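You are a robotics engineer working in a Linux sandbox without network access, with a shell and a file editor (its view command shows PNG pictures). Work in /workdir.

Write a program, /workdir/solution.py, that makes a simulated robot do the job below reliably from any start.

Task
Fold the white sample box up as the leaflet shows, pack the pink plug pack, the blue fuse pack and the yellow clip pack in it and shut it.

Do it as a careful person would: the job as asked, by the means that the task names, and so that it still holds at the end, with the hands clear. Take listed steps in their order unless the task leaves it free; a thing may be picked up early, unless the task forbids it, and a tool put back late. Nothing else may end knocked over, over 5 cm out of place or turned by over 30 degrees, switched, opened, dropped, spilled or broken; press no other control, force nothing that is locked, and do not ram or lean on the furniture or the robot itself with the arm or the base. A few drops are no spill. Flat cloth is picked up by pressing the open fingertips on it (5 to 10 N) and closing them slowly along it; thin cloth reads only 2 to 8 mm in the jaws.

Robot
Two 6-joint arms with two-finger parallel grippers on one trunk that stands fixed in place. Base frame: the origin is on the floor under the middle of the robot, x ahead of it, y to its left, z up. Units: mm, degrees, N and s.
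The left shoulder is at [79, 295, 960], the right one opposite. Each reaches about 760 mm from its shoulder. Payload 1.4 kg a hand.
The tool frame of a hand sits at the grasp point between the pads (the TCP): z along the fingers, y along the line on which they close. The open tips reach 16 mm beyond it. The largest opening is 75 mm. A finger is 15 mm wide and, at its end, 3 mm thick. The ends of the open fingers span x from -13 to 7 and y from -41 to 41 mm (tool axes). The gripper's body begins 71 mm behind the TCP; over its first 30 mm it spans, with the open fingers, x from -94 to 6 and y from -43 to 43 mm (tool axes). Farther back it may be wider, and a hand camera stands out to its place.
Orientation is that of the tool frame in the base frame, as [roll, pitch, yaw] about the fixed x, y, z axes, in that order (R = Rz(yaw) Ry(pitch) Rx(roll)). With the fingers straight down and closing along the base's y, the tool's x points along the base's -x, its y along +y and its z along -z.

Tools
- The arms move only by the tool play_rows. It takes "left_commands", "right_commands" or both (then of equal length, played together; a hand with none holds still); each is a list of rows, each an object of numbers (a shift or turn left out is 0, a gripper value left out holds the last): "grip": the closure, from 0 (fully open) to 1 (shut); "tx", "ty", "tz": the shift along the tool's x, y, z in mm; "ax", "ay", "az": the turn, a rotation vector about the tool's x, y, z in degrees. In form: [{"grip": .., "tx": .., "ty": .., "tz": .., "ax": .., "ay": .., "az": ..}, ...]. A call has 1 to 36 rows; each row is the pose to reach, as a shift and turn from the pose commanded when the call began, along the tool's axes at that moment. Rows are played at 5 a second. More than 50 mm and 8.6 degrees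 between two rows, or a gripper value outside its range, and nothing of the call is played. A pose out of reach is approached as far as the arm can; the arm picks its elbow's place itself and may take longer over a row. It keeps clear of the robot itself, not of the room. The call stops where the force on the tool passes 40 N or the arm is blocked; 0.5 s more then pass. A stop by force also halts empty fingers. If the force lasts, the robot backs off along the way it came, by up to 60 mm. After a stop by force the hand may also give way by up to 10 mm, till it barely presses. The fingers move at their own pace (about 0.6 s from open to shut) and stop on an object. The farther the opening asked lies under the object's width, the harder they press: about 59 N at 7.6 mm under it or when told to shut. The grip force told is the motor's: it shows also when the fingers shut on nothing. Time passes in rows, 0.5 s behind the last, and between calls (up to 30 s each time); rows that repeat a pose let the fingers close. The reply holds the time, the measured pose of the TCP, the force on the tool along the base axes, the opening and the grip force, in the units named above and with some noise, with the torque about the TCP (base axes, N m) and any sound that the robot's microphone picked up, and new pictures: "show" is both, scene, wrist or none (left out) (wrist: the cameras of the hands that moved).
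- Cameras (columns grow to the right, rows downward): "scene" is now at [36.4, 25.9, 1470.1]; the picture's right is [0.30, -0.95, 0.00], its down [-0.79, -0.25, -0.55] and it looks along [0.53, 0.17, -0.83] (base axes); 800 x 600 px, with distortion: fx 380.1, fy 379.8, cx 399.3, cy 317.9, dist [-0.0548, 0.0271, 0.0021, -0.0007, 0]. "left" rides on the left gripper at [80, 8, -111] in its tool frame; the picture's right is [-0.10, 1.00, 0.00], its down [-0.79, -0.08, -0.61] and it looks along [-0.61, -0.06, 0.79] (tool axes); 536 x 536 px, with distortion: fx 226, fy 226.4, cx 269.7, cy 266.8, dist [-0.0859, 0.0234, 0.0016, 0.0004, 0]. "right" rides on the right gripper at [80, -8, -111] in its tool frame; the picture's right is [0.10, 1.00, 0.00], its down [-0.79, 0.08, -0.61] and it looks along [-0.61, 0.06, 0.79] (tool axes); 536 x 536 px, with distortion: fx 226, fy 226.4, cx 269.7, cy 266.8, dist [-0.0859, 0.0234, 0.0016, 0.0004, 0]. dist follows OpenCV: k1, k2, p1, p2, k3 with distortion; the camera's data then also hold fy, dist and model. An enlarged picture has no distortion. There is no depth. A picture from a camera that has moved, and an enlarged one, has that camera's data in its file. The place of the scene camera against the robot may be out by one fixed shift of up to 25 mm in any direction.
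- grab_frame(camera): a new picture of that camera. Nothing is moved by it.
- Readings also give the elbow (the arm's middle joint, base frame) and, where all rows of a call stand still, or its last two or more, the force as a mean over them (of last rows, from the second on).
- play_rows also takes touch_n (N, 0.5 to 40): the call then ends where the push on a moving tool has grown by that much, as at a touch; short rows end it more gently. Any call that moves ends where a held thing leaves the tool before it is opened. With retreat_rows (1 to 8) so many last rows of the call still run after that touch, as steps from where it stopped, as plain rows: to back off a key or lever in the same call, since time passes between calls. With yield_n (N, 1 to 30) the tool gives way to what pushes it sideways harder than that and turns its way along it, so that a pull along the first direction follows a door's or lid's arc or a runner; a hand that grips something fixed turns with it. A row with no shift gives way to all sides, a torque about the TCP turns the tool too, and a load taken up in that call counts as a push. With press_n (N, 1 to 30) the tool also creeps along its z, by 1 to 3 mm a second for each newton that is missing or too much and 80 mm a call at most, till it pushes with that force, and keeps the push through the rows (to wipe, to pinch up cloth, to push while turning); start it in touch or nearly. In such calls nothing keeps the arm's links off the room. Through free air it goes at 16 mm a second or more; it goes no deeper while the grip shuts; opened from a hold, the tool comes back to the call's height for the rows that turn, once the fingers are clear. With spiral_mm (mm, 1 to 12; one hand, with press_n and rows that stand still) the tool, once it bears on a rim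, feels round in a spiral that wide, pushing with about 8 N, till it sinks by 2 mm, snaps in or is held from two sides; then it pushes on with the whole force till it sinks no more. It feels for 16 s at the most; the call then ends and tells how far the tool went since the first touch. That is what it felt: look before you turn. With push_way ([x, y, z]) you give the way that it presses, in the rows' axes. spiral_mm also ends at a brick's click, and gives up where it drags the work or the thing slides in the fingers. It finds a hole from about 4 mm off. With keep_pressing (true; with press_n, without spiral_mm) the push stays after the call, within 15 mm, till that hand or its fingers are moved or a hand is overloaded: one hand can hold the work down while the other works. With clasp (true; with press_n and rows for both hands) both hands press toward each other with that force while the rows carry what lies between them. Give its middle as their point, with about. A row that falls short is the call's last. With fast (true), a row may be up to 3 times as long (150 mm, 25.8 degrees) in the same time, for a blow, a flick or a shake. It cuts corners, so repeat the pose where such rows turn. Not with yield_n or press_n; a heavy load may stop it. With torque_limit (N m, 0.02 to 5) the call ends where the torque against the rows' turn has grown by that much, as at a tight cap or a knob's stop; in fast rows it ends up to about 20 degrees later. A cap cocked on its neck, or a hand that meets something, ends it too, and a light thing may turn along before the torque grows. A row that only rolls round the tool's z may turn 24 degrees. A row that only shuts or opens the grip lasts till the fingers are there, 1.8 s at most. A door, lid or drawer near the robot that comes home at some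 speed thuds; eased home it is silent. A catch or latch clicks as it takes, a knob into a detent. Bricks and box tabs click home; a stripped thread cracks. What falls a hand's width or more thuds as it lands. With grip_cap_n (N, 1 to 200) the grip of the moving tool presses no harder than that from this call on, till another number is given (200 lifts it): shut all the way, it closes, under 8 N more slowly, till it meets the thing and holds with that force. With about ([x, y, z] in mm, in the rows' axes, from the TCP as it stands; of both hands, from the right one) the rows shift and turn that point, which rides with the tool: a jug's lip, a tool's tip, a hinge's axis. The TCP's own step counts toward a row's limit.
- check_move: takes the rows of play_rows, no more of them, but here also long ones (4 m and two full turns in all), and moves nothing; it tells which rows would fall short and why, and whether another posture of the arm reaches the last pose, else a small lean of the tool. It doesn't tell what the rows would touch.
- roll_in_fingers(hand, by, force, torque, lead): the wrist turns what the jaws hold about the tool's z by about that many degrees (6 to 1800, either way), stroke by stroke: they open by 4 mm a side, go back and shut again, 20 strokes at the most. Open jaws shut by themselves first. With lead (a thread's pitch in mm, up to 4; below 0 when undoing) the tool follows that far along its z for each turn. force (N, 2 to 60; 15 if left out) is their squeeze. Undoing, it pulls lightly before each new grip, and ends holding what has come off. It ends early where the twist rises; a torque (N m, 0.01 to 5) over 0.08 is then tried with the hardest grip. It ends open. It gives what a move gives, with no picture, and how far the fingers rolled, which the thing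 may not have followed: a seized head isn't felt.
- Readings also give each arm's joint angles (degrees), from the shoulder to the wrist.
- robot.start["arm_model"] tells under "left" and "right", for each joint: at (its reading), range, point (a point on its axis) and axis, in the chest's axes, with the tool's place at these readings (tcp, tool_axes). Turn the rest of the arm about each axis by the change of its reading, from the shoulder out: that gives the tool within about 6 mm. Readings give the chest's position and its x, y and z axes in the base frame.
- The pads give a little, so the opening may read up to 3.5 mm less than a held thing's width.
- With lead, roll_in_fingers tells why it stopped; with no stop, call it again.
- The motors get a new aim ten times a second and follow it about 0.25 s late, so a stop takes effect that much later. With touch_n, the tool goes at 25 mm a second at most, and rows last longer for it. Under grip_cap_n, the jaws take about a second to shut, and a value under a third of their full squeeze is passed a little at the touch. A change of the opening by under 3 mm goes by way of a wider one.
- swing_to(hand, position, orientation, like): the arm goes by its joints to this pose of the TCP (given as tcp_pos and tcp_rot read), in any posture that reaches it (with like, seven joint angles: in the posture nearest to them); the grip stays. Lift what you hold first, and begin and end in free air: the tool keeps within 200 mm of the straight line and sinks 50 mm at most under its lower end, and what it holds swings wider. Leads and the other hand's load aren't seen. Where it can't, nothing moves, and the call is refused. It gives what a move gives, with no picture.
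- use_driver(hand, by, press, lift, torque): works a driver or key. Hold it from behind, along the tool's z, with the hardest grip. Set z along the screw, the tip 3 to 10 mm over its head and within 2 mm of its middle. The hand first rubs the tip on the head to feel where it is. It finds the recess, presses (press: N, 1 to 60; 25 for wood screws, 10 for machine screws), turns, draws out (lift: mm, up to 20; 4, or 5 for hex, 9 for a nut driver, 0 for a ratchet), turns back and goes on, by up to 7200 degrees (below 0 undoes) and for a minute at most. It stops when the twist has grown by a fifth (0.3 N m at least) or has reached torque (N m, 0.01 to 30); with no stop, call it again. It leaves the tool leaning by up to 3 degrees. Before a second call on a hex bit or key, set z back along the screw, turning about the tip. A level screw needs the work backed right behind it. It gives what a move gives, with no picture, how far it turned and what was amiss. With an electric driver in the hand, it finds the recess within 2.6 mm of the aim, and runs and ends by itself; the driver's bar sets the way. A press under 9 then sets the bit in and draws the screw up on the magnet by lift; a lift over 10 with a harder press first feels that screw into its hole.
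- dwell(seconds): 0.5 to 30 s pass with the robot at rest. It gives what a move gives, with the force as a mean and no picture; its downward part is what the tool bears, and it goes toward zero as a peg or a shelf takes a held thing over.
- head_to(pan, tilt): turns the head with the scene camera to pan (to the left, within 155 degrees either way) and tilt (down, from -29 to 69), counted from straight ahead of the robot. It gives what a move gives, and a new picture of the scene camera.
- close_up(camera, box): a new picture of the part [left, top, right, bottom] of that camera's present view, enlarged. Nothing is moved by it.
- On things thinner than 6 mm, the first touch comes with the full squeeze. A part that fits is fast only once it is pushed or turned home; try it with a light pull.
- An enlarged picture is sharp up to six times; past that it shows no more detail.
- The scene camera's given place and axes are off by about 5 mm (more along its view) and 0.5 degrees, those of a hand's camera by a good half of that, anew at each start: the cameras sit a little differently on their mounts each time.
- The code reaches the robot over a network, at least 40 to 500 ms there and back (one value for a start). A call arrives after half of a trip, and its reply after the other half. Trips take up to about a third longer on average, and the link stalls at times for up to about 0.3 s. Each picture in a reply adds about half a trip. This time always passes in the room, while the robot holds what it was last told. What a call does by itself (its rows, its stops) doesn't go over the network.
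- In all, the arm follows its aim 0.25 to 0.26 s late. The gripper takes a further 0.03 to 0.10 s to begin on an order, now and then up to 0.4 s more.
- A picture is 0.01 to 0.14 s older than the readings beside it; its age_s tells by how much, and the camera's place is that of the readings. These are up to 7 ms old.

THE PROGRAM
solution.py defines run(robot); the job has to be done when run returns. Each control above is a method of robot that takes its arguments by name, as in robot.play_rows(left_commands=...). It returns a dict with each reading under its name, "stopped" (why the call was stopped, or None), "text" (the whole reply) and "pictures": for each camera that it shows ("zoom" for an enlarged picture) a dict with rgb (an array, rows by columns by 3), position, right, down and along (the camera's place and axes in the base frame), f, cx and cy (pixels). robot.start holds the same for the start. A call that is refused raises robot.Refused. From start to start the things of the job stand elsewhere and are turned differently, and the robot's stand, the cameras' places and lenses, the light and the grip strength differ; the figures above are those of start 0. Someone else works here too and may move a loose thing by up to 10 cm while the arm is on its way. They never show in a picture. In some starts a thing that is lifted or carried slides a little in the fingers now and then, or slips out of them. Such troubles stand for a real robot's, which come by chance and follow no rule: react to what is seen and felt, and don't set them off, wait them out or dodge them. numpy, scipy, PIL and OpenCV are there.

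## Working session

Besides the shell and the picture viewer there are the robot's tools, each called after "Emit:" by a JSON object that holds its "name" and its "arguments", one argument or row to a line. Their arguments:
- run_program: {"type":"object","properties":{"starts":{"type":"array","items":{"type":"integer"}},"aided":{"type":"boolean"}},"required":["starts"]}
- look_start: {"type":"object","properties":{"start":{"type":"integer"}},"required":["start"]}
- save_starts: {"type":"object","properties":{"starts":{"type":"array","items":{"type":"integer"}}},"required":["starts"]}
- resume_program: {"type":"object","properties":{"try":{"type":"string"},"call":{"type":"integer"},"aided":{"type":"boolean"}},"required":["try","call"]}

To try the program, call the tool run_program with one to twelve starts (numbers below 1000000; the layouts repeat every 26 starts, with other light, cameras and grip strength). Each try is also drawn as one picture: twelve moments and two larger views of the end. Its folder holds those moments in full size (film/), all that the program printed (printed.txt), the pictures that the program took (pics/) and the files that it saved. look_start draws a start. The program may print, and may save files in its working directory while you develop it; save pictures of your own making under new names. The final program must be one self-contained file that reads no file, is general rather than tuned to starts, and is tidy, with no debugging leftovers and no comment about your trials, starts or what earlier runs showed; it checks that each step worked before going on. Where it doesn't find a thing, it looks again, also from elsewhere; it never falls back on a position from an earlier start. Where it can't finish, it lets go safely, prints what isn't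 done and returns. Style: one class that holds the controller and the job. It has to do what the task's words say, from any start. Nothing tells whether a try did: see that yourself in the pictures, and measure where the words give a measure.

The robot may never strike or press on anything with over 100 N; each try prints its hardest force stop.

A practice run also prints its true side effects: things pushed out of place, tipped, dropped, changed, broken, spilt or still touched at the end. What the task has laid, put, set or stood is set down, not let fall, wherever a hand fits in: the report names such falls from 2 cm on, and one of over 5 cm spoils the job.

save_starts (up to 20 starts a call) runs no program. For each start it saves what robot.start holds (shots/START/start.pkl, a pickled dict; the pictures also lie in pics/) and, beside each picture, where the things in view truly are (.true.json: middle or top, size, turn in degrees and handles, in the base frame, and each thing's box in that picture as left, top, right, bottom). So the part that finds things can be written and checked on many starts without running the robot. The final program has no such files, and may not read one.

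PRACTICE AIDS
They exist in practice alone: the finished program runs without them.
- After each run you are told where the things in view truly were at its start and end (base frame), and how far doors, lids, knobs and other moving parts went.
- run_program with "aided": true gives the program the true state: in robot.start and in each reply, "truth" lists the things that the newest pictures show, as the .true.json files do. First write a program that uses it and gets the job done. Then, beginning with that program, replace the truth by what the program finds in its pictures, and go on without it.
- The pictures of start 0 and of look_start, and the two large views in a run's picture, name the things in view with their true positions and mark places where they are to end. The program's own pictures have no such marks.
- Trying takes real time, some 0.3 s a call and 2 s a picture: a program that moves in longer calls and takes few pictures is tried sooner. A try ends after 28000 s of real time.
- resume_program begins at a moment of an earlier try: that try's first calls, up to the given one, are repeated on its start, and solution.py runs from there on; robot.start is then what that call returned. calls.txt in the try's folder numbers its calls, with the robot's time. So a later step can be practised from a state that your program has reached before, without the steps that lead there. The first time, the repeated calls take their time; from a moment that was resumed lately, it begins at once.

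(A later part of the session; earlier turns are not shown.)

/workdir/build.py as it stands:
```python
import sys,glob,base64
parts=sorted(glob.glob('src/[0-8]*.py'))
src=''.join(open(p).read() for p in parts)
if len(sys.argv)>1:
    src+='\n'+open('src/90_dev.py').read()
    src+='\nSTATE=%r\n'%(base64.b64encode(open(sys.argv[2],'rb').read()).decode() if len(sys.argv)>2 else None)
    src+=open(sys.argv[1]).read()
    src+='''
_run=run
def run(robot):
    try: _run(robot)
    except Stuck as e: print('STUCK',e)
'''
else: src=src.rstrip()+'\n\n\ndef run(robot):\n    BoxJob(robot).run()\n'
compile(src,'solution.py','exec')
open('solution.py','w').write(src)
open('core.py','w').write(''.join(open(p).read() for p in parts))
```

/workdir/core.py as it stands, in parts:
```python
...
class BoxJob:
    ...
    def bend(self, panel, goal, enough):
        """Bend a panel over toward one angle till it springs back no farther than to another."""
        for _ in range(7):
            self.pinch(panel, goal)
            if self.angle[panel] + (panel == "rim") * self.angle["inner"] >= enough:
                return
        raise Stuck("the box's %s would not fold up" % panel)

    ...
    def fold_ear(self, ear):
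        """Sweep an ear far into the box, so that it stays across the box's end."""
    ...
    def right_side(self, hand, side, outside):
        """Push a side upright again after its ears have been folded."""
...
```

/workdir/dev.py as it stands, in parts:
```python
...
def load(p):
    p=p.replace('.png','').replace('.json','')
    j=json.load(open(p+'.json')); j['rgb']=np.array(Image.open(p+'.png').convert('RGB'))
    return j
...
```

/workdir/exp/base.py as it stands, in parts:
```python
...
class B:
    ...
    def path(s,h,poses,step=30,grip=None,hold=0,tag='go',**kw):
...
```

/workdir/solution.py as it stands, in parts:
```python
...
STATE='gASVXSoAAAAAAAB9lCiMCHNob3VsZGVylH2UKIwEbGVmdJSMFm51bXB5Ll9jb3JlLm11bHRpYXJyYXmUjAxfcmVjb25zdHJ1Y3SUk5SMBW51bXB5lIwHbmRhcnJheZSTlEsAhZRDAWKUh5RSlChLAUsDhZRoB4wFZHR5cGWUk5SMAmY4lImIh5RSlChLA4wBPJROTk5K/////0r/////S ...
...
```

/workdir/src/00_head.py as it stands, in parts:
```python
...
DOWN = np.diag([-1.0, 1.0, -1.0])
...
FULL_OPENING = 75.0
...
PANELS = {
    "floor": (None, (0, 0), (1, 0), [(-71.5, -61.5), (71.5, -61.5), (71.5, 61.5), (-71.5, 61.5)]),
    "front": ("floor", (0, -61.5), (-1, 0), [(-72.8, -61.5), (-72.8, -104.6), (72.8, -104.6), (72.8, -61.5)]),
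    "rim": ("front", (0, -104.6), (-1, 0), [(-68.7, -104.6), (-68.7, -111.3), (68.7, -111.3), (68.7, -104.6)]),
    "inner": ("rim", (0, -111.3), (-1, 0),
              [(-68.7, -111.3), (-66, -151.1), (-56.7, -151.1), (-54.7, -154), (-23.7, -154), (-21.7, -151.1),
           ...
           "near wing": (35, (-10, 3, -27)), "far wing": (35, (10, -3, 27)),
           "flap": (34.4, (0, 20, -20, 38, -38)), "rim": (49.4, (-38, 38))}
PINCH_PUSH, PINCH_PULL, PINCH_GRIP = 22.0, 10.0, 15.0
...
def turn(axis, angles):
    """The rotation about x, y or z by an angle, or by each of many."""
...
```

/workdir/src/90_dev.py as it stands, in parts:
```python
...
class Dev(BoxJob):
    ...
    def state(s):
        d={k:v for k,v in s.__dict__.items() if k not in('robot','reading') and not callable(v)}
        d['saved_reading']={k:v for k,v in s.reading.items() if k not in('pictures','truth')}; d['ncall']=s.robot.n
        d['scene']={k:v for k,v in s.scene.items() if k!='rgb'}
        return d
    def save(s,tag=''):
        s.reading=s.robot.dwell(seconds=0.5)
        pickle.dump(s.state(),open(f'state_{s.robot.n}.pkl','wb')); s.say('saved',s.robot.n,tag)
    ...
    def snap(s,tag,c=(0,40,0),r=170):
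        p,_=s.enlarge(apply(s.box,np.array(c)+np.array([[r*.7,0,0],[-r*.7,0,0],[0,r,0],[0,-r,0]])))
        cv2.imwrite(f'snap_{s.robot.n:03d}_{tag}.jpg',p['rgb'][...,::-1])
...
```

```bash
cd /workdir && cat src/30_hold.py src/35_shift.py src/40_fold.py src/45_ears.py
```

```text
    # ---------------------------------------------------------------- holding the box down

    @staticmethod
    def merged(*bulks):
        """One set of balls out of several, each of which may hold many poses."""
        return (np.vstack([c.reshape(-1, 3) for c, _ in bulks]),
                np.concatenate([np.broadcast_to(r, c.shape[:-1]).ravel() for c, r in bulks]))

    def raised(self, angles=None):
        """The panels that do not lie flat."""
        return [n for n in PANELS if self.panel_pose(n, angles)[2, 2] < 0.99]

    def plan_hold(self, hand, spots, force, work, stages):
        """The best pose in which shut fingers press on one of some spots, and how much room it has.

        It keeps clear of the balls that the working hand sweeps, and of the panels at each of some stages.
        """
        spot, way, lean, spin = (a.ravel() for a in np.meshgrid(
            range(len(spots)), np.arange(0, 360, 15), np.arange(10, 59, 8), np.arange(0, 360, 30)))
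        rotations = turn("z", way) @ turn("y", lean) @ turn("z", spin) @ DOWN
        corners = np.c_[np.clip(-40 * rotations[:, 2, :2], (-6, -2.7), (7, 2.7)), np.full(len(spot), TIP)]
        tools = placed(np.array([[*s, CARD] for s in spots])[spot], rotations, corners)
        aims = self.pushing(hand, tools, [0, 0, -force])
        room = np.minimum(self.reach_room(hand, tools), self.reach_room(hand, aims) + 12)
        cost = 0.12 * lean + 1.0 * spot
        best = (-np.inf, -np.inf, None)
        for k in np.argsort(cost - np.minimum(room, 25)):
            if min(room[k], 25) - cost[k] <= best[0]:
                break
            bulk = self.bulk(hand, tools[k], 0)
            least = min(25, room[k], self.world_gap(bulk) + 5, self.gap(bulk, work) - 3)
            if least - cost[k] > best[0]:
                least = min(least, self.gap(self.bulk(hand, aims[k], 0), work),
                            *(self.card_gap(bulk, self.raised(s), s) + 15 for s in stages if self.raised(s)))
            if least - cost[k] > best[0]:
                best = (least - cost[k], least, tools[k])
        return best[1:]

    def hold_for(self, strokes, spots, force, stages):
        """Choose one of some strokes, and press the box down with the other hand, clear of it.

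        A stroke is its merit, its hand, and that hand's poses, aims and openings.
        """
        best, tried = (-np.inf, None, None), []
        for stroke in strokes:
            merit, hand, tools, aims, openings = stroke
            if merit <= best[0] or len(tried) == 8:
                break
            if any(h == hand and norm(to_step(inv(t) @ tools[0])[3:]) < 35 for h, t in tried):
                continue
            tried.append((hand, tools[0]))
            some = np.linspace(0, len(tools) - 1, 5).round().astype(int)
            work = self.merged(*[self.bulk(hand, np.array([tools[k], aims[k]]), openings[k]) for k in some])
            room, hold = self.plan_hold(other(hand), spots, force, work, stages)
            if room > 5 and merit + min(room - 18, 0) > best[0]:
                best = (merit + min(room - 18, 0), stroke[1:], hold)
        _, stroke, hold = best
        if stroke is None:
            raise Stuck("there is no room for both hands at the box")
        holder = other(stroke[0])
        if self.holder != holder or norm(to_step(inv(self.box @ hold) @ self.where(holder))) > 14:
            self.park(stroke[0])
            self.travel(holder, pose([0, 0, 14]) @ hold, 0)
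            self.move(holder, [pose([0, 0, -4]) @ hold, self.pushing(holder, hold, [0, 0, -force])], 10.0)
            self.holder = holder
        return stroke

    def let_up(self, hand):
        """Take the load off the holding hand and lift it a little."""
        tool, self.holder = inv(self.box) @ self.where(hand), None
        self.move(hand, [tool, pose([0, 0, 18]) @ tool], 14.0)

    # ---------------------------------------------------------------- bringing the box within reach

    def pinch_reach(self, panel, shifts):
        """How much room the arms would have for pinching a panel after each of some shifts of the box."""
        width, places = PINCHES[panel]
        rows = [(-2, 70, 0, PINCH_PUSH, PINCH_PULL, 0), (24, 30, 0, PINCH_PUSH, PINCH_PULL, 0)]
        return np.max([self.pinch_room((hand, shifts @ self.crease_frame(panel, along), flip, tilt), 70 - width, rows)[1].min(-1)
                       for hand, along, flip, tilt in product(HANDS, places[-2:], (1, -1), TILTS[:3])], 0)

    def bring_in_reach(self, panels):
        """Slide the box, if need be, to the nearest free place where these panels can be pinched."""
        if min(self.pinch_reach(p, pose()) for p in panels) > 2:
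            return
        x, y, yaw = (a.ravel() for a in np.meshgrid(np.arange(-90, 31, 10), np.arange(-100, 61, 20), np.arange(-20, 21, 5)))
        shifts = pose(np.c_[x, y, 0 * x], turn("z", yaw))
        reach = np.min([self.pinch_reach(p, shifts) for p in panels], 0)
        k = (np.minimum(reach, 10) - 0.1 * np.hypot(x, y) - 0.25 * abs(yaw)).argmax()
        self.say('shift', x[k], y[k], yaw[k], reach[k])
        self.slide_box(shifts[k])

    def slide_box(self, shift):
        """Take the box by its near side and slide it over the table."""
        wall, plans = self.panel_pose("near side"), []
        for hand, y, flip, tilt in product(HANDS, (0, 20, -20), (1, -1), (0, 15, -15, 30, -30)):
            grasp = placed(apply(wall, (-101, y, CARD / 2)), turn("y", self.angle["near side"] - 90) @ turn("x", tilt)
                           @ turn("z", 90 * flip) @ DOWN, (0, 0, 8))
            bulk = self.bulk(hand, np.array([grasp, shift @ grasp]), 30)
            room = min(self.reach_room(hand, np.array([grasp, shift @ grasp])).min(), self.world_gap(bulk).min(), 25)
            plans.append((room - 0.3 * abs(tilt) - 0.1 * abs(y) + 3 * (hand == "left"), hand, grasp))
        _, hand, grasp = max(plans, key=lambda p: p[0])
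        self.park(other(hand))
        self.travel(hand, grasp @ pose([0, 0, -35]), 34)
        self.move(hand, [grasp], 10.0)
        self.move(hand, [], opening=0, rest=4, grip_cap_n=30)
        self.move(hand, [pose([0, 0, 3]) @ shift @ grasp, shift @ grasp], 6.0, rest=1)
        self.move(hand, [shift @ grasp] * 4 + [shift @ grasp @ pose([0, 0, -50])], 15.0, 40)
        self.box = self.box @ shift
        self.look(hand, ["near side"])

    # ---------------------------------------------------------------- folding a panel with one hand

    @staticmethod
    def crease_frame(panel, along=0.0):
        """A frame on the table under a panel's crease, with x toward its free edge."""
        _, point, axis, _ = PANELS[panel]
        return pose([*point, 0], turn("z", np.degrees(np.arctan2(axis[0], -axis[1])))) @ pose([0, along, 0])

    def pinch_poses(self, way, inset, rows, most=MOST_GIVE):
        """Poses and aims of a hand whose inner fingertip stands on the card, inset from a crease.

        A row holds the inward roll, the opening, the tip's height over the card, the push down, the pull inward
        and the share of the push that the outer fingertip bears.
        """
        hand, crease, flip, tilt = way
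        roll, opening, height, down, inward, share = np.array(rows, float).T
        upright, zero = turn("x", tilt) @ turn("z", 90 * flip) @ DOWN, 0 * roll
        inner = np.c_[zero + np.clip(-40 * upright[2, 0], -6, 7), flip * opening / 2, zero + TIP]
        lift = CARD + height + 2 * np.sin(np.radians(np.maximum(roll, 0)))
        tools = crease[..., None, :, :] @ placed(np.c_[zero - inset, zero, lift], turn("y", -roll) @ upright, inner)
        forces = np.c_[-inward, zero, -down] @ inv(crease[..., :3, :3])
        return tools, self.pushing(hand, tools, forces, inner - np.outer(share * flip * opening, [0, 1, 0]), most)

    def pinch_room(self, way, inset, rows):
        """The poses of a pinch, and how much room the arm has at each."""
        tools, aims = self.pinch_poses(way, inset, rows, PASSING_GIVE)
        return tools, np.minimum(self.reach_room(way[0], tools) - 3, self.reach_room(way[0], aims))

    def pinch_strength(self, way, inset):
        """The share of a pinch's usual forces that the soft arm can bring up."""
        tools, aims = self.pinch_poses(way, inset, [(0, FULL_OPENING, 0, PINCH_PUSH, PINCH_PULL, 0)], np.inf)
        return min(1.0, 0.85 * PASSING_GIVE / norm((aims - tools)[0, :3, 3]))

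    @staticmethod
    def pinched_angle(width, inset, roll, opening):
        """How far a panel is bent when the outer finger bears on it."""
        beyond = opening - inset * np.cos(np.radians(roll)) - CARD / 2
        if beyond > 0:
            return roll + np.degrees(np.arccos(min(beyond / width, 1)))
        return roll + 90 + np.degrees(np.arctan2(-beyond, inset * np.sin(np.radians(roll)) + CARD))

    def plan_pinch(self, panel, inset, openings):
        """How far a pinch can roll, and the hand, place, way round and tilt that suit it best."""
        rolls, others = np.arange(-2, 31, 4), [n for n in self.raised() if n != panel and PANELS[n][0] != panel]
        rows = [(r, openings[int(r > 10)], 0, PINCH_PUSH, PINCH_PULL, 0) for r in rolls]
        best = (-np.inf, 0, None)
        for tilt, hand, (rank, along), flip in product(TILTS, HANDS, enumerate(PINCHES[panel][1]), (1, -1)):
            way = hand, self.crease_frame(panel, along), flip, tilt
            heading = (inv(self.box @ way[1]) @ self.where(hand))[1, 0]
            bonus = 3 * (hand == "left") - flip * heading - 0.7 * rank - 0.25 * abs(tilt)
            if 35 + bonus <= best[0]:
                continue
            tools, room = self.pinch_room(way, inset, rows)
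            if room[0] > 0:
                bulk = self.bulk(hand, tools, openings[1])
                room = np.min([room, self.world_gap(bulk) - 3] + [self.card_gap(bulk, [n]) - 3 for n in others], 0)
            top = rolls[np.cumprod(room > 0) > 0].max(initial=-99)
            score = min(top, 30) + min(room[0], 20) / 4 + bonus + 20 * (self.pinch_strength(way, inset) - 1)
            if score > best[0]:
                best = (score, top, way)
        return best[1:]

    def pinch(self, panel, goal):
        """Stand one fingertip beside a crease, take the panel's edge with the other, and roll and close the hand."""
        creases = ["rim", "inner"] if panel == "rim" else [panel]
        width, angle = PINCHES[panel][0], np.radians(sum(self.angle[n] for n in creases))
        edge = width * np.cos(angle) + CARD / 2 * np.sin(angle)
        inset = min(FULL_OPENING - 5 - edge, width + 6)
        span = inset + edge
        top, way = self.plan_pinch(panel, inset, (span, span - 10 - 40 * np.sin(angle)))
        if top < 14:
            raise Stuck("the box's %s is out of reach" % panel)
        hand, wide = way[0], FULL_OPENING
        shut = max((w for w in range(4, 60) if self.pinched_angle(width, inset, top, w) >= goal), default=4)
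        tools, aims = self.pinch_poses(way, inset - np.array([5, 4, 0]), [
            (-2.3, wide, 12 + width * np.sin(angle), 0, 0, 0), (-2.3, wide, -6, 0, 0, 0), (-2.3, wide, 0, 0.8 * PINCH_PUSH, 2, 0.35)])
        self.park(other(hand))
        self.travel(hand, tools[0], wide)
        self.move(hand, aims[1:], 12.0)
        rolls = np.linspace(3, top, 2 + int(top / 8))
        spans = np.maximum(span - rolls * (0.3 + 0.8 * np.sin(angle)), shut)
        pull = np.interp(np.degrees(angle), (15, 30), (PINCH_PULL, 0.6 * PINCH_PULL))
        rows = [(-2.3, span, 0, PINCH_PUSH, pull * t, 0.45 - 0.3 * t) for t in (0.4, 0.6, 0.7, 0.8, 0.9, 1)]
        rows += [(r, w, 0, PINCH_PUSH, np.interp(r, (10, 25), (pull, 4)), -0.1) for r, w in zip(rolls, spans)]
        most = np.r_[[MOST_GIVE] * 5, np.interp([0, *rolls], (10, 25), (PASSING_GIVE, 125))]
        closing = list(self.pinch_poses(way, inset, rows, most[:, None])[1])
        held, *opening = self.pinch_poses(way, inset, [
            (top, w, 0, down, inward, 0) for w, down, inward in (((spans[-1] + 2 * shut) / 3, PINCH_PUSH, 3), (
                (shut + wide) / 2, 16, 0), (wide, 14, 0), (wide, 12, 0), (wide, 8, 0), (wide, 0, 0))])[1]
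        grip = PINCH_GRIP * self.pinch_strength(way, inset)
        if np.degrees(angle) > 50:
            light = self.pinch_poses(way, inset, [(top, shut, 0, 14, 3, 0)], 70)[1][0]
            self.move(hand, closing + [held] * 8 + [light], 40.0, shut, grip_cap_n=grip)
            self.note(hand, way[1], way[2], width)
            self.reading = self.robot.dwell(seconds=30)
            self.note(hand, way[1], way[2], width)
            self.move(hand, opening, 40.0, wide)
        else:
            closing += [held] * (MOST_ROWS - len(self.rows_for(hand, closing + [held] + opening, 40.0, 0)[0]) + 1)
            self.move(hand, closing + opening, 40.0, [shut] * len(closing) + [wide] * len(opening), grip_cap_n=grip)
        self.move(hand, self.pinch_poses(way, inset, [(top - 8, wide, 15, 0, 0, 0), (0, wide, 65, 0, 0, 0)])[0], opening=wide)
        self.look(hand, creases)

    def bend(self, panel, goal, enough):
        """Bend a panel over toward one angle till it springs back no farther than to another."""
        for _ in range(7):
            self.pinch(panel, goal)
            if self.angle[panel] + (panel == "rim") * self.angle["inner"] >= enough:
                return
        raise Stuck("the box's %s would not fold up" % panel)

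    # ---------------------------------------------------------------- the ears

    def against(self, panel, angles, rotations, point, opening=0.0):
        """Poses in which the fingers touch a panel's outer face with their tip by a point of it, and where they touch."""
        frame, balls = self.panel_pose(panel, angles), self.finger_balls(opening)
        local = placed([*point, 0], frame[:3, :3].T @ rotations, (0, 0, TIP))
        centres = balls[:, :3] @ np.swapaxes(local[..., :3, :3], -1, -2) + local[..., None, :3, 3]
        depths = centres[..., 2] + balls[:, 3] - 3 * np.maximum(self.beside(panel, centres) - 2, 0)
        local[..., 2, 3] -= depths.max(-1)
        return frame @ local, np.take_along_axis(centres, depths.argmax(-1)[..., None, None], -2)[..., 0, :2]

    def ear_strokes(self, ear):
        """The ways in which either hand can sweep an ear inward, best first.

        The fingers have to bear low on the ear, or the side tips inward and the ear jams on the floor.
        """
        side, (x, y), _, _ = PANELS[ear]
        stages = [{ear: -14}, {ear: 0}] + [{ear: a, side: self.angle[side] + 7 * np.cos(np.radians(a))}
                                           for a in np.linspace(15, EAR_SWEEP, 8)]
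        way, lean, spin = (a.ravel() for a in np.meshgrid(np.arange(0, 360, 20), np.arange(8, 57, 8), np.arange(0, 360, 20)))
        rotations = turn("z", way) @ turn("y", lean) @ turn("z", spin) @ DOWN
        tools, touches = (np.stack(a, 1) for a in zip(*[
            self.against(ear, s, rotations, (np.sign(x) * np.interp(s[ear], (60, 120), (83, 86)), y + 34 * np.sign(y)))
            for s in stages]))
        tipping = ((abs(touches[:, 2:5, 0]) - 71.5) / abs(touches[:, 2:5, 1] - y)).max(1)
        forces = [self.panel_pose(ear, s)[:3, 2] * 1.7 * (s[ear] > 0) for s in stages]
        strokes = []
        for hand in HANDS:
            aims = self.pushing(hand, tools, forces)
            room = np.minimum(self.reach_room(hand, tools) - 3, self.reach_room(hand, aims)).min(1)
            for k in np.flatnonzero((room > 5) & (tipping < 0.5)):
                bulk = self.bulk(hand, tools[k, ::3], 0)
                gaps = [self.card_gap(bulk, [n]) + 10 for n in self.raised() if n != ear]
                least = min(room[k], 20, np.min(gaps + [self.world_gap(bulk)]), (bulk[0][..., 2] - bulk[1]).min() * 2.5)
                cost = 0.1 * lean[k] + 6 * ((hand == "left") != (y > 0)) + 30 * tipping[k]
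                strokes.append((least - cost, hand, tools[k], aims[k], np.zeros(len(stages))))
        return sorted(strokes, key=lambda s: -s[0]), stages[3::2]

    def fold_ear(self, ear):
        """Sweep an ear far into the box, so that it stays across the box's end."""
        end = np.sign(PANELS[ear][1][1])
        for _ in range(2):
            strokes, stages = self.ear_strokes(ear)
            hand, tools, aims, _ = self.hold_for(strokes, [(0, -end * y) for y in (40, 85, 130)], 12, stages)
            self.travel(hand, pose([0, 0, 45]) @ tools[0], 0)
            self.move(hand, aims, 12.0)
            self.st('swept', hand, (0, 0, 16), hand)
            self.reading = self.robot.dwell(seconds=5)
            self.move(hand, [*tools[:-7:-1], pose([0, 0, 60]) @ tools[-6]], 15.0)
            self.angle[ear] = 0.6 * (EAR_SWEEP - 20)
            self.look(hand, [ear, PANELS[ear][0]])
            if self.angle[ear] >= 68:
                if end < 0:
                    self.right_side(hand, PANELS[ear][0], tools[0])
                return
        raise Stuck("the box's %s would not fold in" % ear)

    def right_side(self, hand, side, outside):
        """Push a side upright again after its ears have been folded."""
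        point = (np.sign(PANELS[side][1][0]) * 100, -40)
        stages = [{side: a} for a in (self.angle[side] - 18, self.angle[side], 93)]
        tools = np.array([self.against(side, s, outside[:3, :3], point)[0] for s in stages])
        pushed = self.pushing(hand, tools[2], [-np.sign(point[0]) * 2.5, 0, 0])
        self.travel(hand, pose([0, 0, 45]) @ tools[0], 0)
        self.move(hand, [*tools, pushed, pushed, pushed, *tools[1::-1], pose([0, 0, 60]) @ tools[0]], 12.0)
        self.look(hand, [side])
```

```bash
cd /workdir && cat src/90_dev.py; cat exp/e3.py exp/e25.py exp/e26.py exp/e27.py exp/e28.py; cat dry.py lg wm mont.py rect.py off.py
```

```text
import pickle, base64, time
np.set_printoptions(precision=1,suppress=True,linewidth=200)
TN={'':'floor','front wall':'front','wall top':'rim','inner wall':'inner','back wall':'back','lid':'lid','lid flap':'flap'}
for a,b in (('left','near'),('right','far')):
    TN.update({a+' side':b+' side',a+' front ear':b+' front ear',a+' back ear':b+' back ear',a+' lid wing':b+' wing'})
def short(n): return ''.join(w[0] for w in n.split()).upper() if ' ' in n else n
class Spy:
    def __init__(s,r,n=0): s.r=r; s.n=n; s.start=r.start; s.Refused=r.Refused; s.truth={}; s.fresh={}; s.log=open('log.txt','w'); s.calls=[]
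    def __getattr__(s,k):
        f=getattr(s.r,k)
        def g(**kw):
            s.n+=1
            r=f(**kw)
            for t in r.get('truth') or []:
                n=t['name']
                if n.startswith('white sample box') and n[17:] in TN: n=TN[n[17:]]
                s.truth[n]=t
            if r.get('truth'): s.fresh={TN.get(t['name'][17:]):t for t in r['truth'] if t['name'].startswith('white sample box')}
            odd=[l for l in r['text'].split('\n') if not l.startswith(('left_','right_','clock','chest','head')) and 'joints allow' not in l and 'stops so far' not in l and 'an f, cx' not in l]
            print(s.n,k,r.get('clock'),[ (np.array(r[h+'_wrist_force']).tolist(),r[h+'_gripper_width']) for h in HANDS if h+'_wrist_force' in r],odd,r.get('stopped') or '',file=s.log,flush=True)
            for c,p in (r.get('pictures') or {}).items(): p['call']=s.n
            return r
        return g
class Dev(BoxJob):
    def __init__(s,robot,state=None):
        if state:
            s.unsure=set(); s.__dict__.update(pickle.loads(base64.b64decode(state))); s.robot=Spy(robot,s.ncall); s.reading=s.saved_reading
            s.scene['rgb']=np.zeros((600,800,3),np.uint8)
        else: super().__init__(Spy(robot))
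    def state(s):
        d={k:v for k,v in s.__dict__.items() if k not in('robot','reading') and not callable(v)}
        d['saved_reading']={k:v for k,v in s.reading.items() if k not in('pictures','truth')}; d['ncall']=s.robot.n
        d['scene']={k:v for k,v in s.scene.items() if k!='rgb'}
        return d
    def save(s,tag=''):
        s.reading=s.robot.dwell(seconds=0.5)
        pickle.dump(s.state(),open(f'state_{s.robot.n}.pkl','wb')); s.say('saved',s.robot.n,tag)
    def move(s,*a,**k):
        r=super().move(*a,**k)
        s.robot.calls.append((s.robot.n,dict(s.command),{k:v for k,v in s.reading.items() if k not in('pictures','truth','text')}))
        pickle.dump(s.robot.calls,open('calls.pkl','wb')); return r
    def say(s,*a): print('#',*a,file=s.robot.log,flush=True)
    def tr(s):
        f=s.robot.fresh
        o=' '.join(f"{short(n)}={t['now']:.1f}" for n,t in f.items() if n and 'now' in t and abs(t['now'])>1.5)
        if 'floor' in f: t=f['floor']; o+=f" | box {t['centre']} {t['yaw']} tilt {t.get('tilt')}"
        return o
    def st(s,tag,h,pt=(0,0,16),cam=None):
        if cam: s.robot.grab_frame(camera=cam)
        B=inv(s.box)
        s.say(s.robot.n,tag,h,'aim',apply(B@s.aim(h),pt),'at',apply(B@s.where(h),pt),'F',s.force(h),'gap %.0f/%.0f'%tuple(s.gap(*[s.bulk(k,B@f(k),s.opening[k]) for k in HANDS]) for f in (s.where,s.aim)),s.tr() if cam else '')
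    verbose=True; holder=None
    def note(s,h,C,flip,W):
        if not s.verbose: return
        w=s.reading[h+'_gripper_width']; g=s.reading[h+'_grip_force']; P=inv(s.box@C)@s.where(h); roll=np.degrees(np.arcsin(-flip*P[2,1]))
        i=apply(P,(0,flip*w/2,16)); o=apply(P,(0,-flip*w/2,16)); F=s.force(h)@C[:3,:3]
        if w>72: return
        s.robot.grab_frame(camera=h)
        s.say(s.robot.n,h[0],flip,'w %.0f g %.0f roll %.0f tilt %.0f'%(w,g,roll,np.degrees(np.arcsin(P[1,2]))),'in',i[::2],'out',o[::2],'F',F.round(),'est %.0f'%s.pinched_angle(W,-i[0],roll,w),s.tr().split('|')[0])
    def true_state(s,fresh):
        ang={**getattr(s,'true_angle',dict.fromkeys(PANELS,0.)),**{n:t['now'] for n,t in fresh.items() if n and 'now' in t}}; s.true_angle=ang
        names=[n for n in fresh if n and 'centre' in fresh[n]]
        mid=lambda n:(np.min(PANELS[n][3],0)+np.max(PANELS[n][3],0))/2
        names=[n for n in names if 'wing' not in n and n!='inner']
        a=np.array([apply(s.panel_pose(n,ang),[*mid(n),1.5]) for n in names])[:,:2]; b=np.array([fresh[n]['centre'] for n in names])[:,:2]
        za=(a-a.mean(0))@[1,1j]; zb=(b-b.mean(0))@[1,1j]; yaw=np.degrees(np.angle((zb*za.conj()).sum())); R=turn('z',yaw)
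        return pose([*(b.mean(0)-R[:2,:2]@a.mean(0)),750],R),ang
    true_table=pose([458.36,42.52,750],turn('z',-4.73))
    def look(s,h,panels=()):
        if h=='scene': s.robot.grab_frame(camera='scene'); pic,cam=s.enlarge(apply(s.box,[(x,y,0) for x in (-125,125) for y in (-165,260)]))
        else: pic,cam=s.hand_view(h)
        if DRY:
            for n in panels: s.angle[n]=min(95,s.angle[n]+25)
            return True
        B,ang=s.true_state(s.robot.fresh); B=inv(s.true_table)@B
        pickle.dump(dict(pic=pic,cam=cam,hand=h,box=s.box,angle=dict(s.angle),tbox=B,tangle=ang,panels=panels,state=s.state()),open(f'look_{s.robot.n:03d}.pkl','wb'))
        s.box=B; s.angle=dict(ang)
        s.say(s.robot.n,'LOOK',to_step(B)[[0,1,5]],' '.join(f'{short(n)}={a:.0f}' for n,a in ang.items() if abs(a)>1)); return True
    def snap(s,tag,c=(0,40,0),r=170):
        p,_=s.enlarge(apply(s.box,np.array(c)+np.array([[r*.7,0,0],[-r*.7,0,0],[0,r,0],[0,-r,0]])))
        cv2.imwrite(f'snap_{s.robot.n:03d}_{tag}.jpg',p['rgb'][...,::-1])
def tool(p,yaw=0,lx=0,ly=0,pt=(0,0,16)):
    R=Rotation.from_rotvec([-ly,lx,0],degrees=True).as_matrix()@turn('z',yaw)@DOWN
    return pose(np.array(p)-R@pt,R)
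def at(p,R,pt): return pose(np.array(p)-R@pt,R)
def watch(j,h,p,tag,r=50):
    v=j.lens[h]; cam=j.where(h)@j.mount[h]@from_step(j.mount_error[h])
    u=np.clip(j.project(v,cam,apply(j.box,p)),r,535-r)
    z=j.robot.close_up(camera=h,box=[int(a) for a in (*(u-r),*(u+r))])['pictures']['zoom']
    cv2.imwrite(f'w_{j.robot.n:03d}_{tag}.jpg',z['rgb'][::-1,::-1,::-1])
def lens(j):
    j.lens={h:{k:v for k,v in j.robot.grab_frame(camera=h)['pictures'][h].items() if k!='rgb'} for h in HANDS}
DRY=False
def tool(p,yaw=0,lx=0,ly=0,pt=(0,0,16)):
    # lx,ly: lean of the hand's body toward +x / +y of the box
    R=Rotation.from_rotvec([-ly,lx,0],degrees=True).as_matrix()@turn('z',yaw)@DOWN
    return pose(np.array(p)-R@pt,R)
def run(robot):
    j=Dev(robot); t0=time.time()
    for h,s in (('left',1),('right',-1)): j.swing(h,pose([230,s*430,1000],DOWN))
    j.find_blank(); j.say('table',j.table[:3,3],to_step(j.table)[5],time.time()-t0)
    for h,s in (('left',1),('right',-1)):
        sh=apply(inv(j.table),j.shoulder[h]); u=unit(sh[:2]); az=np.degrees(np.arctan2(-u[1],-u[0])); v=np.array([-u[1],u[0]])
        for k,(p,yaw,a,b) in enumerate([([0,20,110],0,25,0),([-20,0,45],0,25,0),([60,0,40],-40,30,0),([-60,0,40],40,15,20),([0,60*s,40],40,30,-20),([0,-60,40],-40,40,20),([0,0,40],0,40,0)]):
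            l=a*u+b*v; P=tool(p,az+yaw,*l)
            j.move(h,[P],rest=1)
            pic,cam=j.hand_view(h); cam2,share=j.fit_blank(pic,cam,7 if k==0 else 2,True)
            if share>.6: j.sightings[h].append((j.camera_pose(pic)@inv(j.mount[h]),cam2))
            if k and h not in j.tip_rays: j.say('tips',j.sight_fingertips(h))
            r=j.fit_arm(h)
            j.say(h,k,'room %.0f'%j.joint_room(h,P),'share %.2f'%share,'pred err',to_step(j.mount[h]@inv(cam)@cam2@inv(j.mount[h])),j.joint_error[h],j.mount_error[h],'%.0f'%(time.time()-t0))
        j.say(r[:42].reshape(-1,6).std(0),r[-4:])
        j.move(h,[tool([-60,s*220,150],az,*(20*u))],opening=0)
    j.save()
def run(robot):
    j=Dev(robot,STATE)
    j.bend('far side',143,76)
    j.save()
    for e in ('far back ear','near back ear','far front ear','near front ear'):
        j.fold_ear(e)
    j.save()
    j.bend('rim',100,28); j.save()
def run(robot):
    j=Dev(robot,STATE); h='left'
    sh=apply(inv(j.table@j.box),j.shoulder[h]); u=unit(sh[:2]); v=np.array([-u[1],u[0]]); out=[]
    for lean,side,pull,yaw in ((0,0,.3,60),(12,0,.3,60),(25,0,.3,60),(38,0,.3,60),(38,0,.3,-110),(38,0,0,60),(50,0,0,60),(0,35,0,-30),(0,-35,0,-30),(25,0,.3,-30)):
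        P=tool((0,0,3),yaw,*(lean*u+side*v)); j.travel(h,pose([0,0,15])@P,0); j.move(h,[pose([0,0,-4])@P],10); last=None
        for m in range(60,170,6):
            A=j.pushing(h,P,np.array([*(pull*u),-1])*90,most=m); ok=j.move(h,[A],10); d=to_step(inv(j.read_pose(h))@j.command[h])
            if not ok or j.force(h)[2]>33: break
            last=('%.0f mm %.1f deg'%(norm(d[:3]),norm(d[3:])),d[:3].round(),(j.command[h]-j.read_pose(h))[:3,3].round(),j.inverse(h,j.command[h])-j.inverse(h,j.read_pose(h)),j.force(h).round())
        j.say(lean,side,pull,yaw,ok,*(last or ()))
        j.let_up(h)
def run(robot):
    j=Dev(robot,STATE); ear='far back ear'
    strokes, stages = j.ear_strokes(ear)
    h, tools, aims, _ = j.hold_for(strokes, [(0, -y) for y in (40, 85, 10)], 15, stages)
    j.travel(h, pose([0, 0, 35]) @ tools[0], 0); j.save()
    for t,a in zip(tools,aims):
        j.move(h,[a],12); j.st(str(apply(t,(0,0,16))),h,cam=h)
import re
def run(robot):
    j=Dev(robot,STATE); rng=np.random.default_rng(0); out=[]
    for i in range(150):
        h=HANDS[i%2]; s=1 if h=='left' else -1
        R=turn('z',rng.uniform(90,270))@turn('y',rng.uniform(0,55)); R=R@turn('z',-np.degrees(np.arctan2(R[1,1],R[0,1]))+90+rng.uniform(-150,150))@DOWN
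        y=s*rng.uniform(-120,200); z=rng.uniform(770,900)
        P=np.array([pose([x,y,z],R) for x in np.arange(430,150,-8.)])
        q=j.inverse(h,P)
        if (np.minimum(q-JOINT_LOW,JOINT_HIGH-q).min(1)<0)[:20].any(): continue
        rows=[dict(zip(("tx","ty","tz","ax","ay","az"),a)) for a in to_step(inv(j.command[h])@P).tolist()]
        if DRY: continue
        t=robot.check_move(**{h+'_commands':rows})['text']; out.append((h,P,t))
    pickle.dump(out,open('probe.pkl','wb'))
# dry run of the dev build against a mock robot: catches crashes and row limits
import os,sys,pickle,base64,numpy as np,time
sys.path.insert(0,'/workdir')
import solution as S
from solution import *
start=pickle.load(open('/workdir/shots/7/start.pkl','rb'))
os.makedirs('/tmp/dry',exist_ok=True); os.chdir('/tmp/dry')
class Mock:
    Refused=KeyError
    def __init__(s):
        s.start=start; st=pickle.loads(base64.b64decode(STATE)) if STATE else None
        s.r=dict(st['saved_reading'] if st else start); s.t=0
        s.cmd=dict(st['command']) if st else {h:pose(start[h+'_tcp_pos'],Rotation.from_euler('xyz',start[h+'_tcp_rot'],degrees=True).as_matrix()) for h in HANDS}
    def out(s,**k):
        for h in HANDS:
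            s.r[h+'_tcp_pos']=s.cmd[h][:3,3].tolist(); s.r[h+'_tcp_rot']=Rotation.from_matrix(s.cmd[h][:3,:3]).as_euler('xyz',degrees=True).tolist()
        tr=[dict(name='white sample box '+n,now=45.,centre=[458,42,751],yaw=-5) for n in TN]
        return dict(s.r,text='',stopped=None,truth=tr,clock=round(s.t,1),**k)
    def play_rows(s,**k):
        for h in HANDS:
            rows=k.get(h+'_commands')
            if not rows: continue
            assert 1<=len(rows)<=36; last=np.eye(4); s.t+=len(rows)/5+.7
            for r in rows:
                P=from_step([r[a] for a in ('tx','ty','tz','ax','ay','az')]); d=to_step(inv(last)@P); last=P
                assert norm(d[:3])<50 and norm(d[3:])<8.6 and 0<=r['grip']<=1,(d,r)
            s.cmd[h]=s.cmd[h]@last; s.r[h+'_gripper_width']=75*(1-r['grip'])
        return s.out()
    def swing_to(s,hand,position,orientation,**k):
        s.cmd[hand]=pose(position,Rotation.from_euler('xyz',orientation,degrees=True).as_matrix()); return s.out()
    def dwell(s,seconds): assert .5<=seconds<=30; s.t+=seconds; return s.out()
    def grab_frame(s,camera): return s.out(pictures={camera:dict(start['pictures'][camera])})
    def head_to(s,**k): return s.grab_frame('scene')
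    def close_up(s,camera,box): return s.out(pictures={'zoom':dict(start['pictures'][camera])})
S.DRY=True
t=time.time(); S.run(Mock()); print('dry ok %.0fs'%(time.time()-t))
if len(sys.argv)>1: os.system("grep '^#' log.txt | grep -E '%s' | cut -c1-170"%sys.argv[1])
#!/bin/sh
d=${1:-$(ls -d /workdir/runs/* | tail -1)}; echo $d; grep -v '\[\] $' $d/log.txt | grep -v "grab_frame\|\[''\] $" | cut -c1-${W:-260}
#!/usr/bin/env python3
import sys,glob
from PIL import Image,ImageDraw
d=sorted(glob.glob('/workdir/runs/*'))[-1]
cols=int(sys.argv[1]) if len(sys.argv)>1 else 3
crop=tuple(map(int,sys.argv[2].split(','))) if len(sys.argv)>2 and sys.argv[2]!='-' else None
pat=sys.argv[3] if len(sys.argv)>3 else 'w_*.jpg'
fs=sorted(glob.glob(pat if '/' in pat else d+'/'+pat)); ims=[Image.open(f) for f in fs]
if crop: ims=[m.crop(crop) for m in ims]
w=min(ims[0].width,1500//cols); ims=[m.resize((w,m.height*w//m.width),Image.LANCZOS) for m in ims]; h=max(m.height for m in ims)
o=Image.new('RGB',(w*cols,h*-(-len(ims)//cols)))
for i,(m,f) in enumerate(zip(ims,fs)):
    ImageDraw.Draw(m).text((3,3),f.split('/')[-1][:-4],fill=(255,0,0)); o.paste(m,(i%cols*w,i//cols*h))
o.save('/workdir/pics/m.jpg',quality=90)
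import sys
from PIL import Image, ImageDraw
def mont(files,out,cols=4,w=400,crop=None,labels=None):
    ims=[Image.open(f).convert('RGB') for f in files]
    if crop: ims=[i.crop(crop) for i in ims]
    ims=[i.resize((w,int(i.height*w/i.width)),Image.LANCZOS) for i in ims]
    h=max(i.height for i in ims)
    rows=(len(ims)+cols-1)//cols
    M=Image.new('RGB',(w*cols,h*rows))
    for k,i in enumerate(ims):
        d=ImageDraw.Draw(i); t=(labels[k] if labels else files[k])[-40:]
        d.rectangle([0,0,6*len(t)+4,12],fill='black'); d.text((2,0),t,fill='yellow')
        M.paste(i,((k%cols)*w,(k//cols)*h))
    M.save(out)
if __name__=='__main__':
    mont(sys.argv[4:],sys.argv[1],int(sys.argv[2]),int(sys.argv[3]))
from core import *
import pickle
POSES=[[509.47,207.41,-24.04],[523.08,91.5,6.13],[438.55,36.56,9.38],[494.17,110.5,20.1],[447.91,195.56,15.83],[422.86,188.62,11.77],[481.6,126.06,-20.94],[458.36,42.52,-4.73],[410.2,37.25,-17.57],[549.2,150.11,25.99],[374.6,131.08,-7.47],[404.28,164.1,11.22],[499.37,137.39,0.96]]
class R: pass
def job(s,cls=BoxJob):
    r=R(); r.start=pickle.load(open(f'shots/{s}/start.pkl','rb')); r.Refused=KeyError; j=cls(r)
    x,y,a=POSES[s]; j.table=pose([x,y,750],turn('z',a)); j.arm_base={h:inv(j.table) for h in HANDS}; j.scene_base=inv(j.table); return j
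if __name__=='__main__':
    ims=[]
    for s in range(12):
        j=job(s); p=j.scene; cam=j.scene_base@j.camera_pose(p)
        xs=np.arange(-200,260,2.); ys=np.arange(-420,360,2.)
        v=j.top_view(p,cam,np.asarray(p['rgb']),xs,ys,0).transpose(1,0,2)[::-1,::-1].copy()
        for x in (-150,-125,125,150,175): cv2.line(v,(0,int((258-x)/2)),(390,int((258-x)/2)),(255,0,0),1)
        cv2.putText(v,str(s),(3,18),0,.7,(255,255,0),2); ims.append(v)
    cv2.imwrite('pics/m.jpg',np.vstack([np.hstack(ims[i:i+4]) for i in (0,4,8)])[...,::-1])
import sys,importlib,pickle,time
import solution as S
from solution import *
class R: pass
def offline():
    r=R(); r.start=None; r.Refused=KeyError; j=Dev(r,STATE); j.say=print; return j
```

View /workdir/start0/pics/000_scene.png

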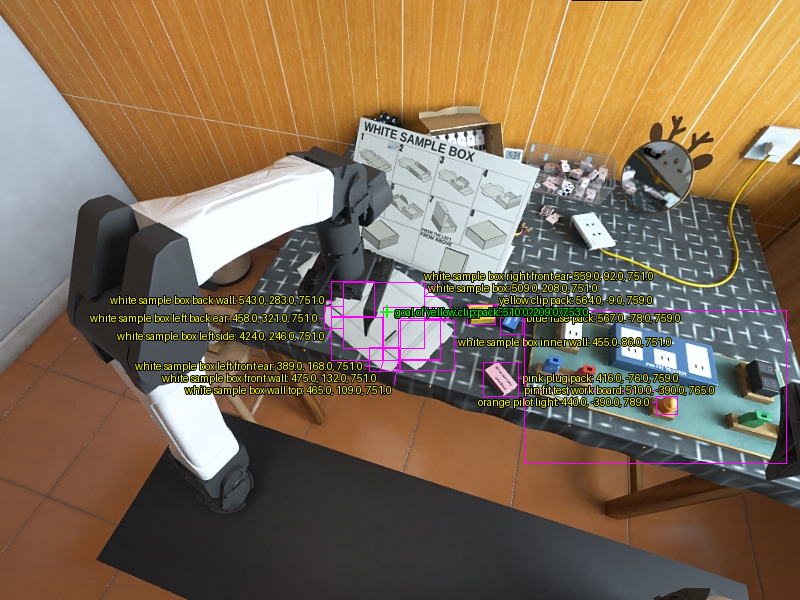

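```bash
cd /workdir && ls runs/049_start7 runs/049_start7/film && W=200 ./lg | tail -50
```

```text
runs/049_start7:
calls.pkl
calls.txt
film
film.png
log.txt
look_087.pkl
look_093.pkl
look_098.pkl
look_107.pkl
look_117.pkl
look_127.pkl
look_137.pkl
look_140.pkl
pics
printed.txt
solution.py
state_108.pkl

runs/049_start7/film:
00_148s.png
01_158s.png
02_168s.png
03_200s.png
04_212s.png
05_243s.png
06_260s.png
07_277s.png
08_294s.png
09_329s.png
10_347s.png
11_348s.png
/workdir/runs/049_start7
84 play_rows 160.6 [([-5.8, 2.4, -0.4], 74.9), ([0.0, -0.2, -0.8], 0.0)] ['stopped in row 3 (left hand): the force on the tool passed its limit at 40 N (the readings are from after the stop); the comm
# 87 LOOK [-25.6   3.4  -1.2] FS=15 NS=81
# 93 LOOK [-45.2   4.2  -0.7] FS=29 NS=81
# 98 LOOK [-44.5   4.1  -0.7] FS=65 NS=81
# 102 l 1 w 32 g 0 roll 31 tilt 0 in [-48.1   2.4] out [-20.4  19.1] F [1. 1. 8.] est 141 FS=132.5 NS=80.7 
# 104 l 1 w 32 g 0 roll 31 tilt 0 in [-48.    2.6] out [-20.4  19.3] F [1. 1. 8.] est 141 FS=132.5 NS=80.6 
# 107 LOOK [-43.8   3.7  -0.7] FS=78 NS=81
# saved 108 
# 114 swept left aim [60.8 29.7 25.4] at [56.3 34.1 25.5] F [-2.6  0.9 -0.6] gap 39/43 FBE=143.1 FS=68.0 NS=80.6 | box [415.0, 50.0, 751.0] -5.0 tilt 0
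# 117 LOOK [-43.8   4.   -0.6] FS=69 FBE=84 NS=81
# 124 swept left aim [-59.3  34.   18.6] at [-57.6  38.8  20.2] F [0.9 0.9 0.9] gap 46/48 NBE=153.6 NS=75.9 FS=69.3 FBE=83.7 | box [415.0, 50.0, 751.0] -5.0 tilt 0
# 127 LOOK [-43.9   3.9  -0.6] FS=69 FBE=84 NS=75 NBE=90
# 134 swept right aim [ 62.7 -30.7  27.1] at [ 67.1 -33.4  27. ] F [-3.1 -1.3  1.3] gap 47/67 FFE=159.4 FS=66.9 NBE=89.6 FBE=83.7 NS=75.3 | box [415.0, 50.0, 751.0] -5.0 tilt 0
# 137 LOOK [-44.    3.7  -0.7] FS=67 FFE=94 FBE=84 NS=75 NBE=90
139 play_rows 344.4 [([0.0, 0.5, -0.1], 0.0), ([-12.6, -4.7, 4.5], 0.0)] ['stopped in row 2 (right hand): the force on the tool passed its limit at 40 N (the readings are from after the stop); the com
# 140 LOOK [-48.8   4.3  -3.1] FS=26 FFE=94 FBE=84 NS=75 NBE=90
142 play_rows 348.2 [([0.1, 0.7, 0.5], 0.0), ([4.1, 1.5, -0.7], 0.0)] ['stopped in row 1 (right hand): the arm was blocked (hand on something outside); the commanded pose is now the measured one'] sto
```

```bash
cd /workdir && python3 rect.py
```

```text
(no output)
```

View /workdir/pics/m.jpg

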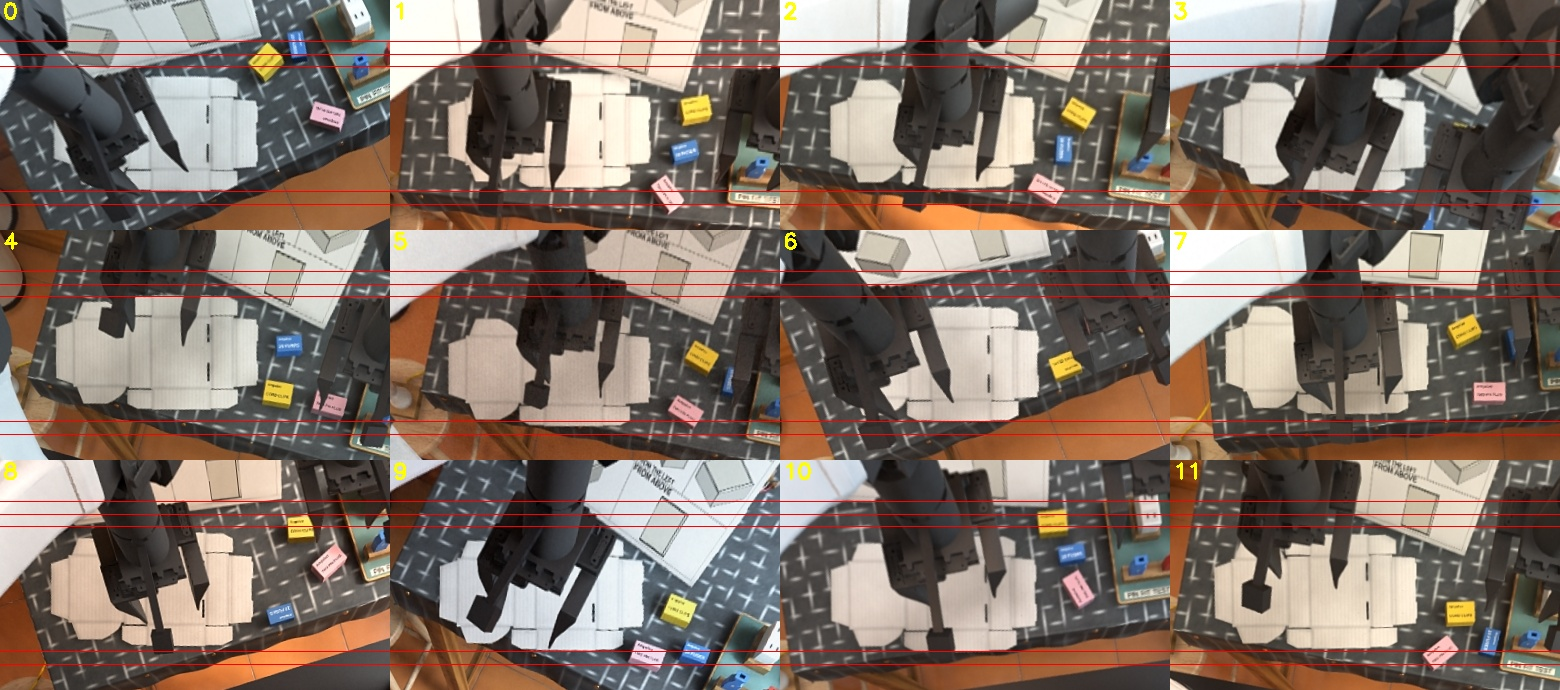

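```bash
cd /workdir
cat > b <<'E'
#!/bin/sh
# ./b eN [run call] [grep]
cd /workdir
if [ -n "$2" ] && [ "$2" != - ]; then
 d=$(ls -d runs/$2_*); f=$d/state_$3.pkl
 if [ ! -f $f ]; then f=/tmp/state.pkl; python3 -c "
import pickle; d=pickle.load(open('$d/look_%03d.pkl'%$3,'rb')); s=d['state']; s['box']=d['tbox']; s['angle']=dict(d['tangle']); pickle.dump(s,open('$f','wb'))"; fi
 python3 build.py exp/$1.py $f
else python3 build.py exp/$1.py; fi && python3 dry.py $4
E
python3 - <<'E'
import re
p='src/45_ears.py'; s=open(p).read()
s=s[:s.index('    def right_side')]
s=s.replace("""                if end < 0:
                    self.right_side(hand, PANELS[ear][0], tools[0])
""","")
open(p,'w').write(s)
p='src/00_head.py'; s=open(p).read()
s=s.replace('"rim": (49.4, (-38, 38))','"rim": (46.5, (0,))')
open(p,'w').write(s)
p='src/40_fold.py'; s=open(p).read()
s=s.replace("inset = min(FULL_OPENING - 5 - edge, width + 6)",'inset = min(FULL_OPENING - 5 - edge, 35 if panel == "rim" else width + 6)')
s=s.replace("if n != panel and PANELS[n][0] != panel]","if panel not in (n, PANELS[n][0]) and \"ear\" not in n]")
s=s.replace("- 0.25 * abs(tilt)\n            if 35","- 0.25 * abs(tilt - 22 * flip * (panel == \"rim\"))\n            if 35")
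open(p,'w').write(s)
E
python3 - <<'E'
import sys; sys.path.insert(0,'/workdir')
from core import *
for flip in (1,-1):
    R=turn('x',22*flip)@turn('z',90*flip)@DOWN
    print(flip,R@[7,0,-48],R@[-54,0,-48])
E
cat > exp/e29.py <<'E'
def run(robot):
    j=Dev(robot,STATE)
    j.fold_ear('near front ear')
    j.save()
    j.bend('rim',150,66); j.save(); j.snap('a',(0,-50,0),120)
E
./b e29 049 137 LOOK
```

```text
1 [-4.28626380e-16 -2.44714035e+01  4.18825789e+01] [3.30654636e-15 3.20868117e+01 6.47335811e+01]
-1 [-4.28626380e-16  2.44714035e+01  4.18825789e+01] [ 3.30654636e-15 -3.20868117e+01  6.47335811e+01]
dry ok 3s
```

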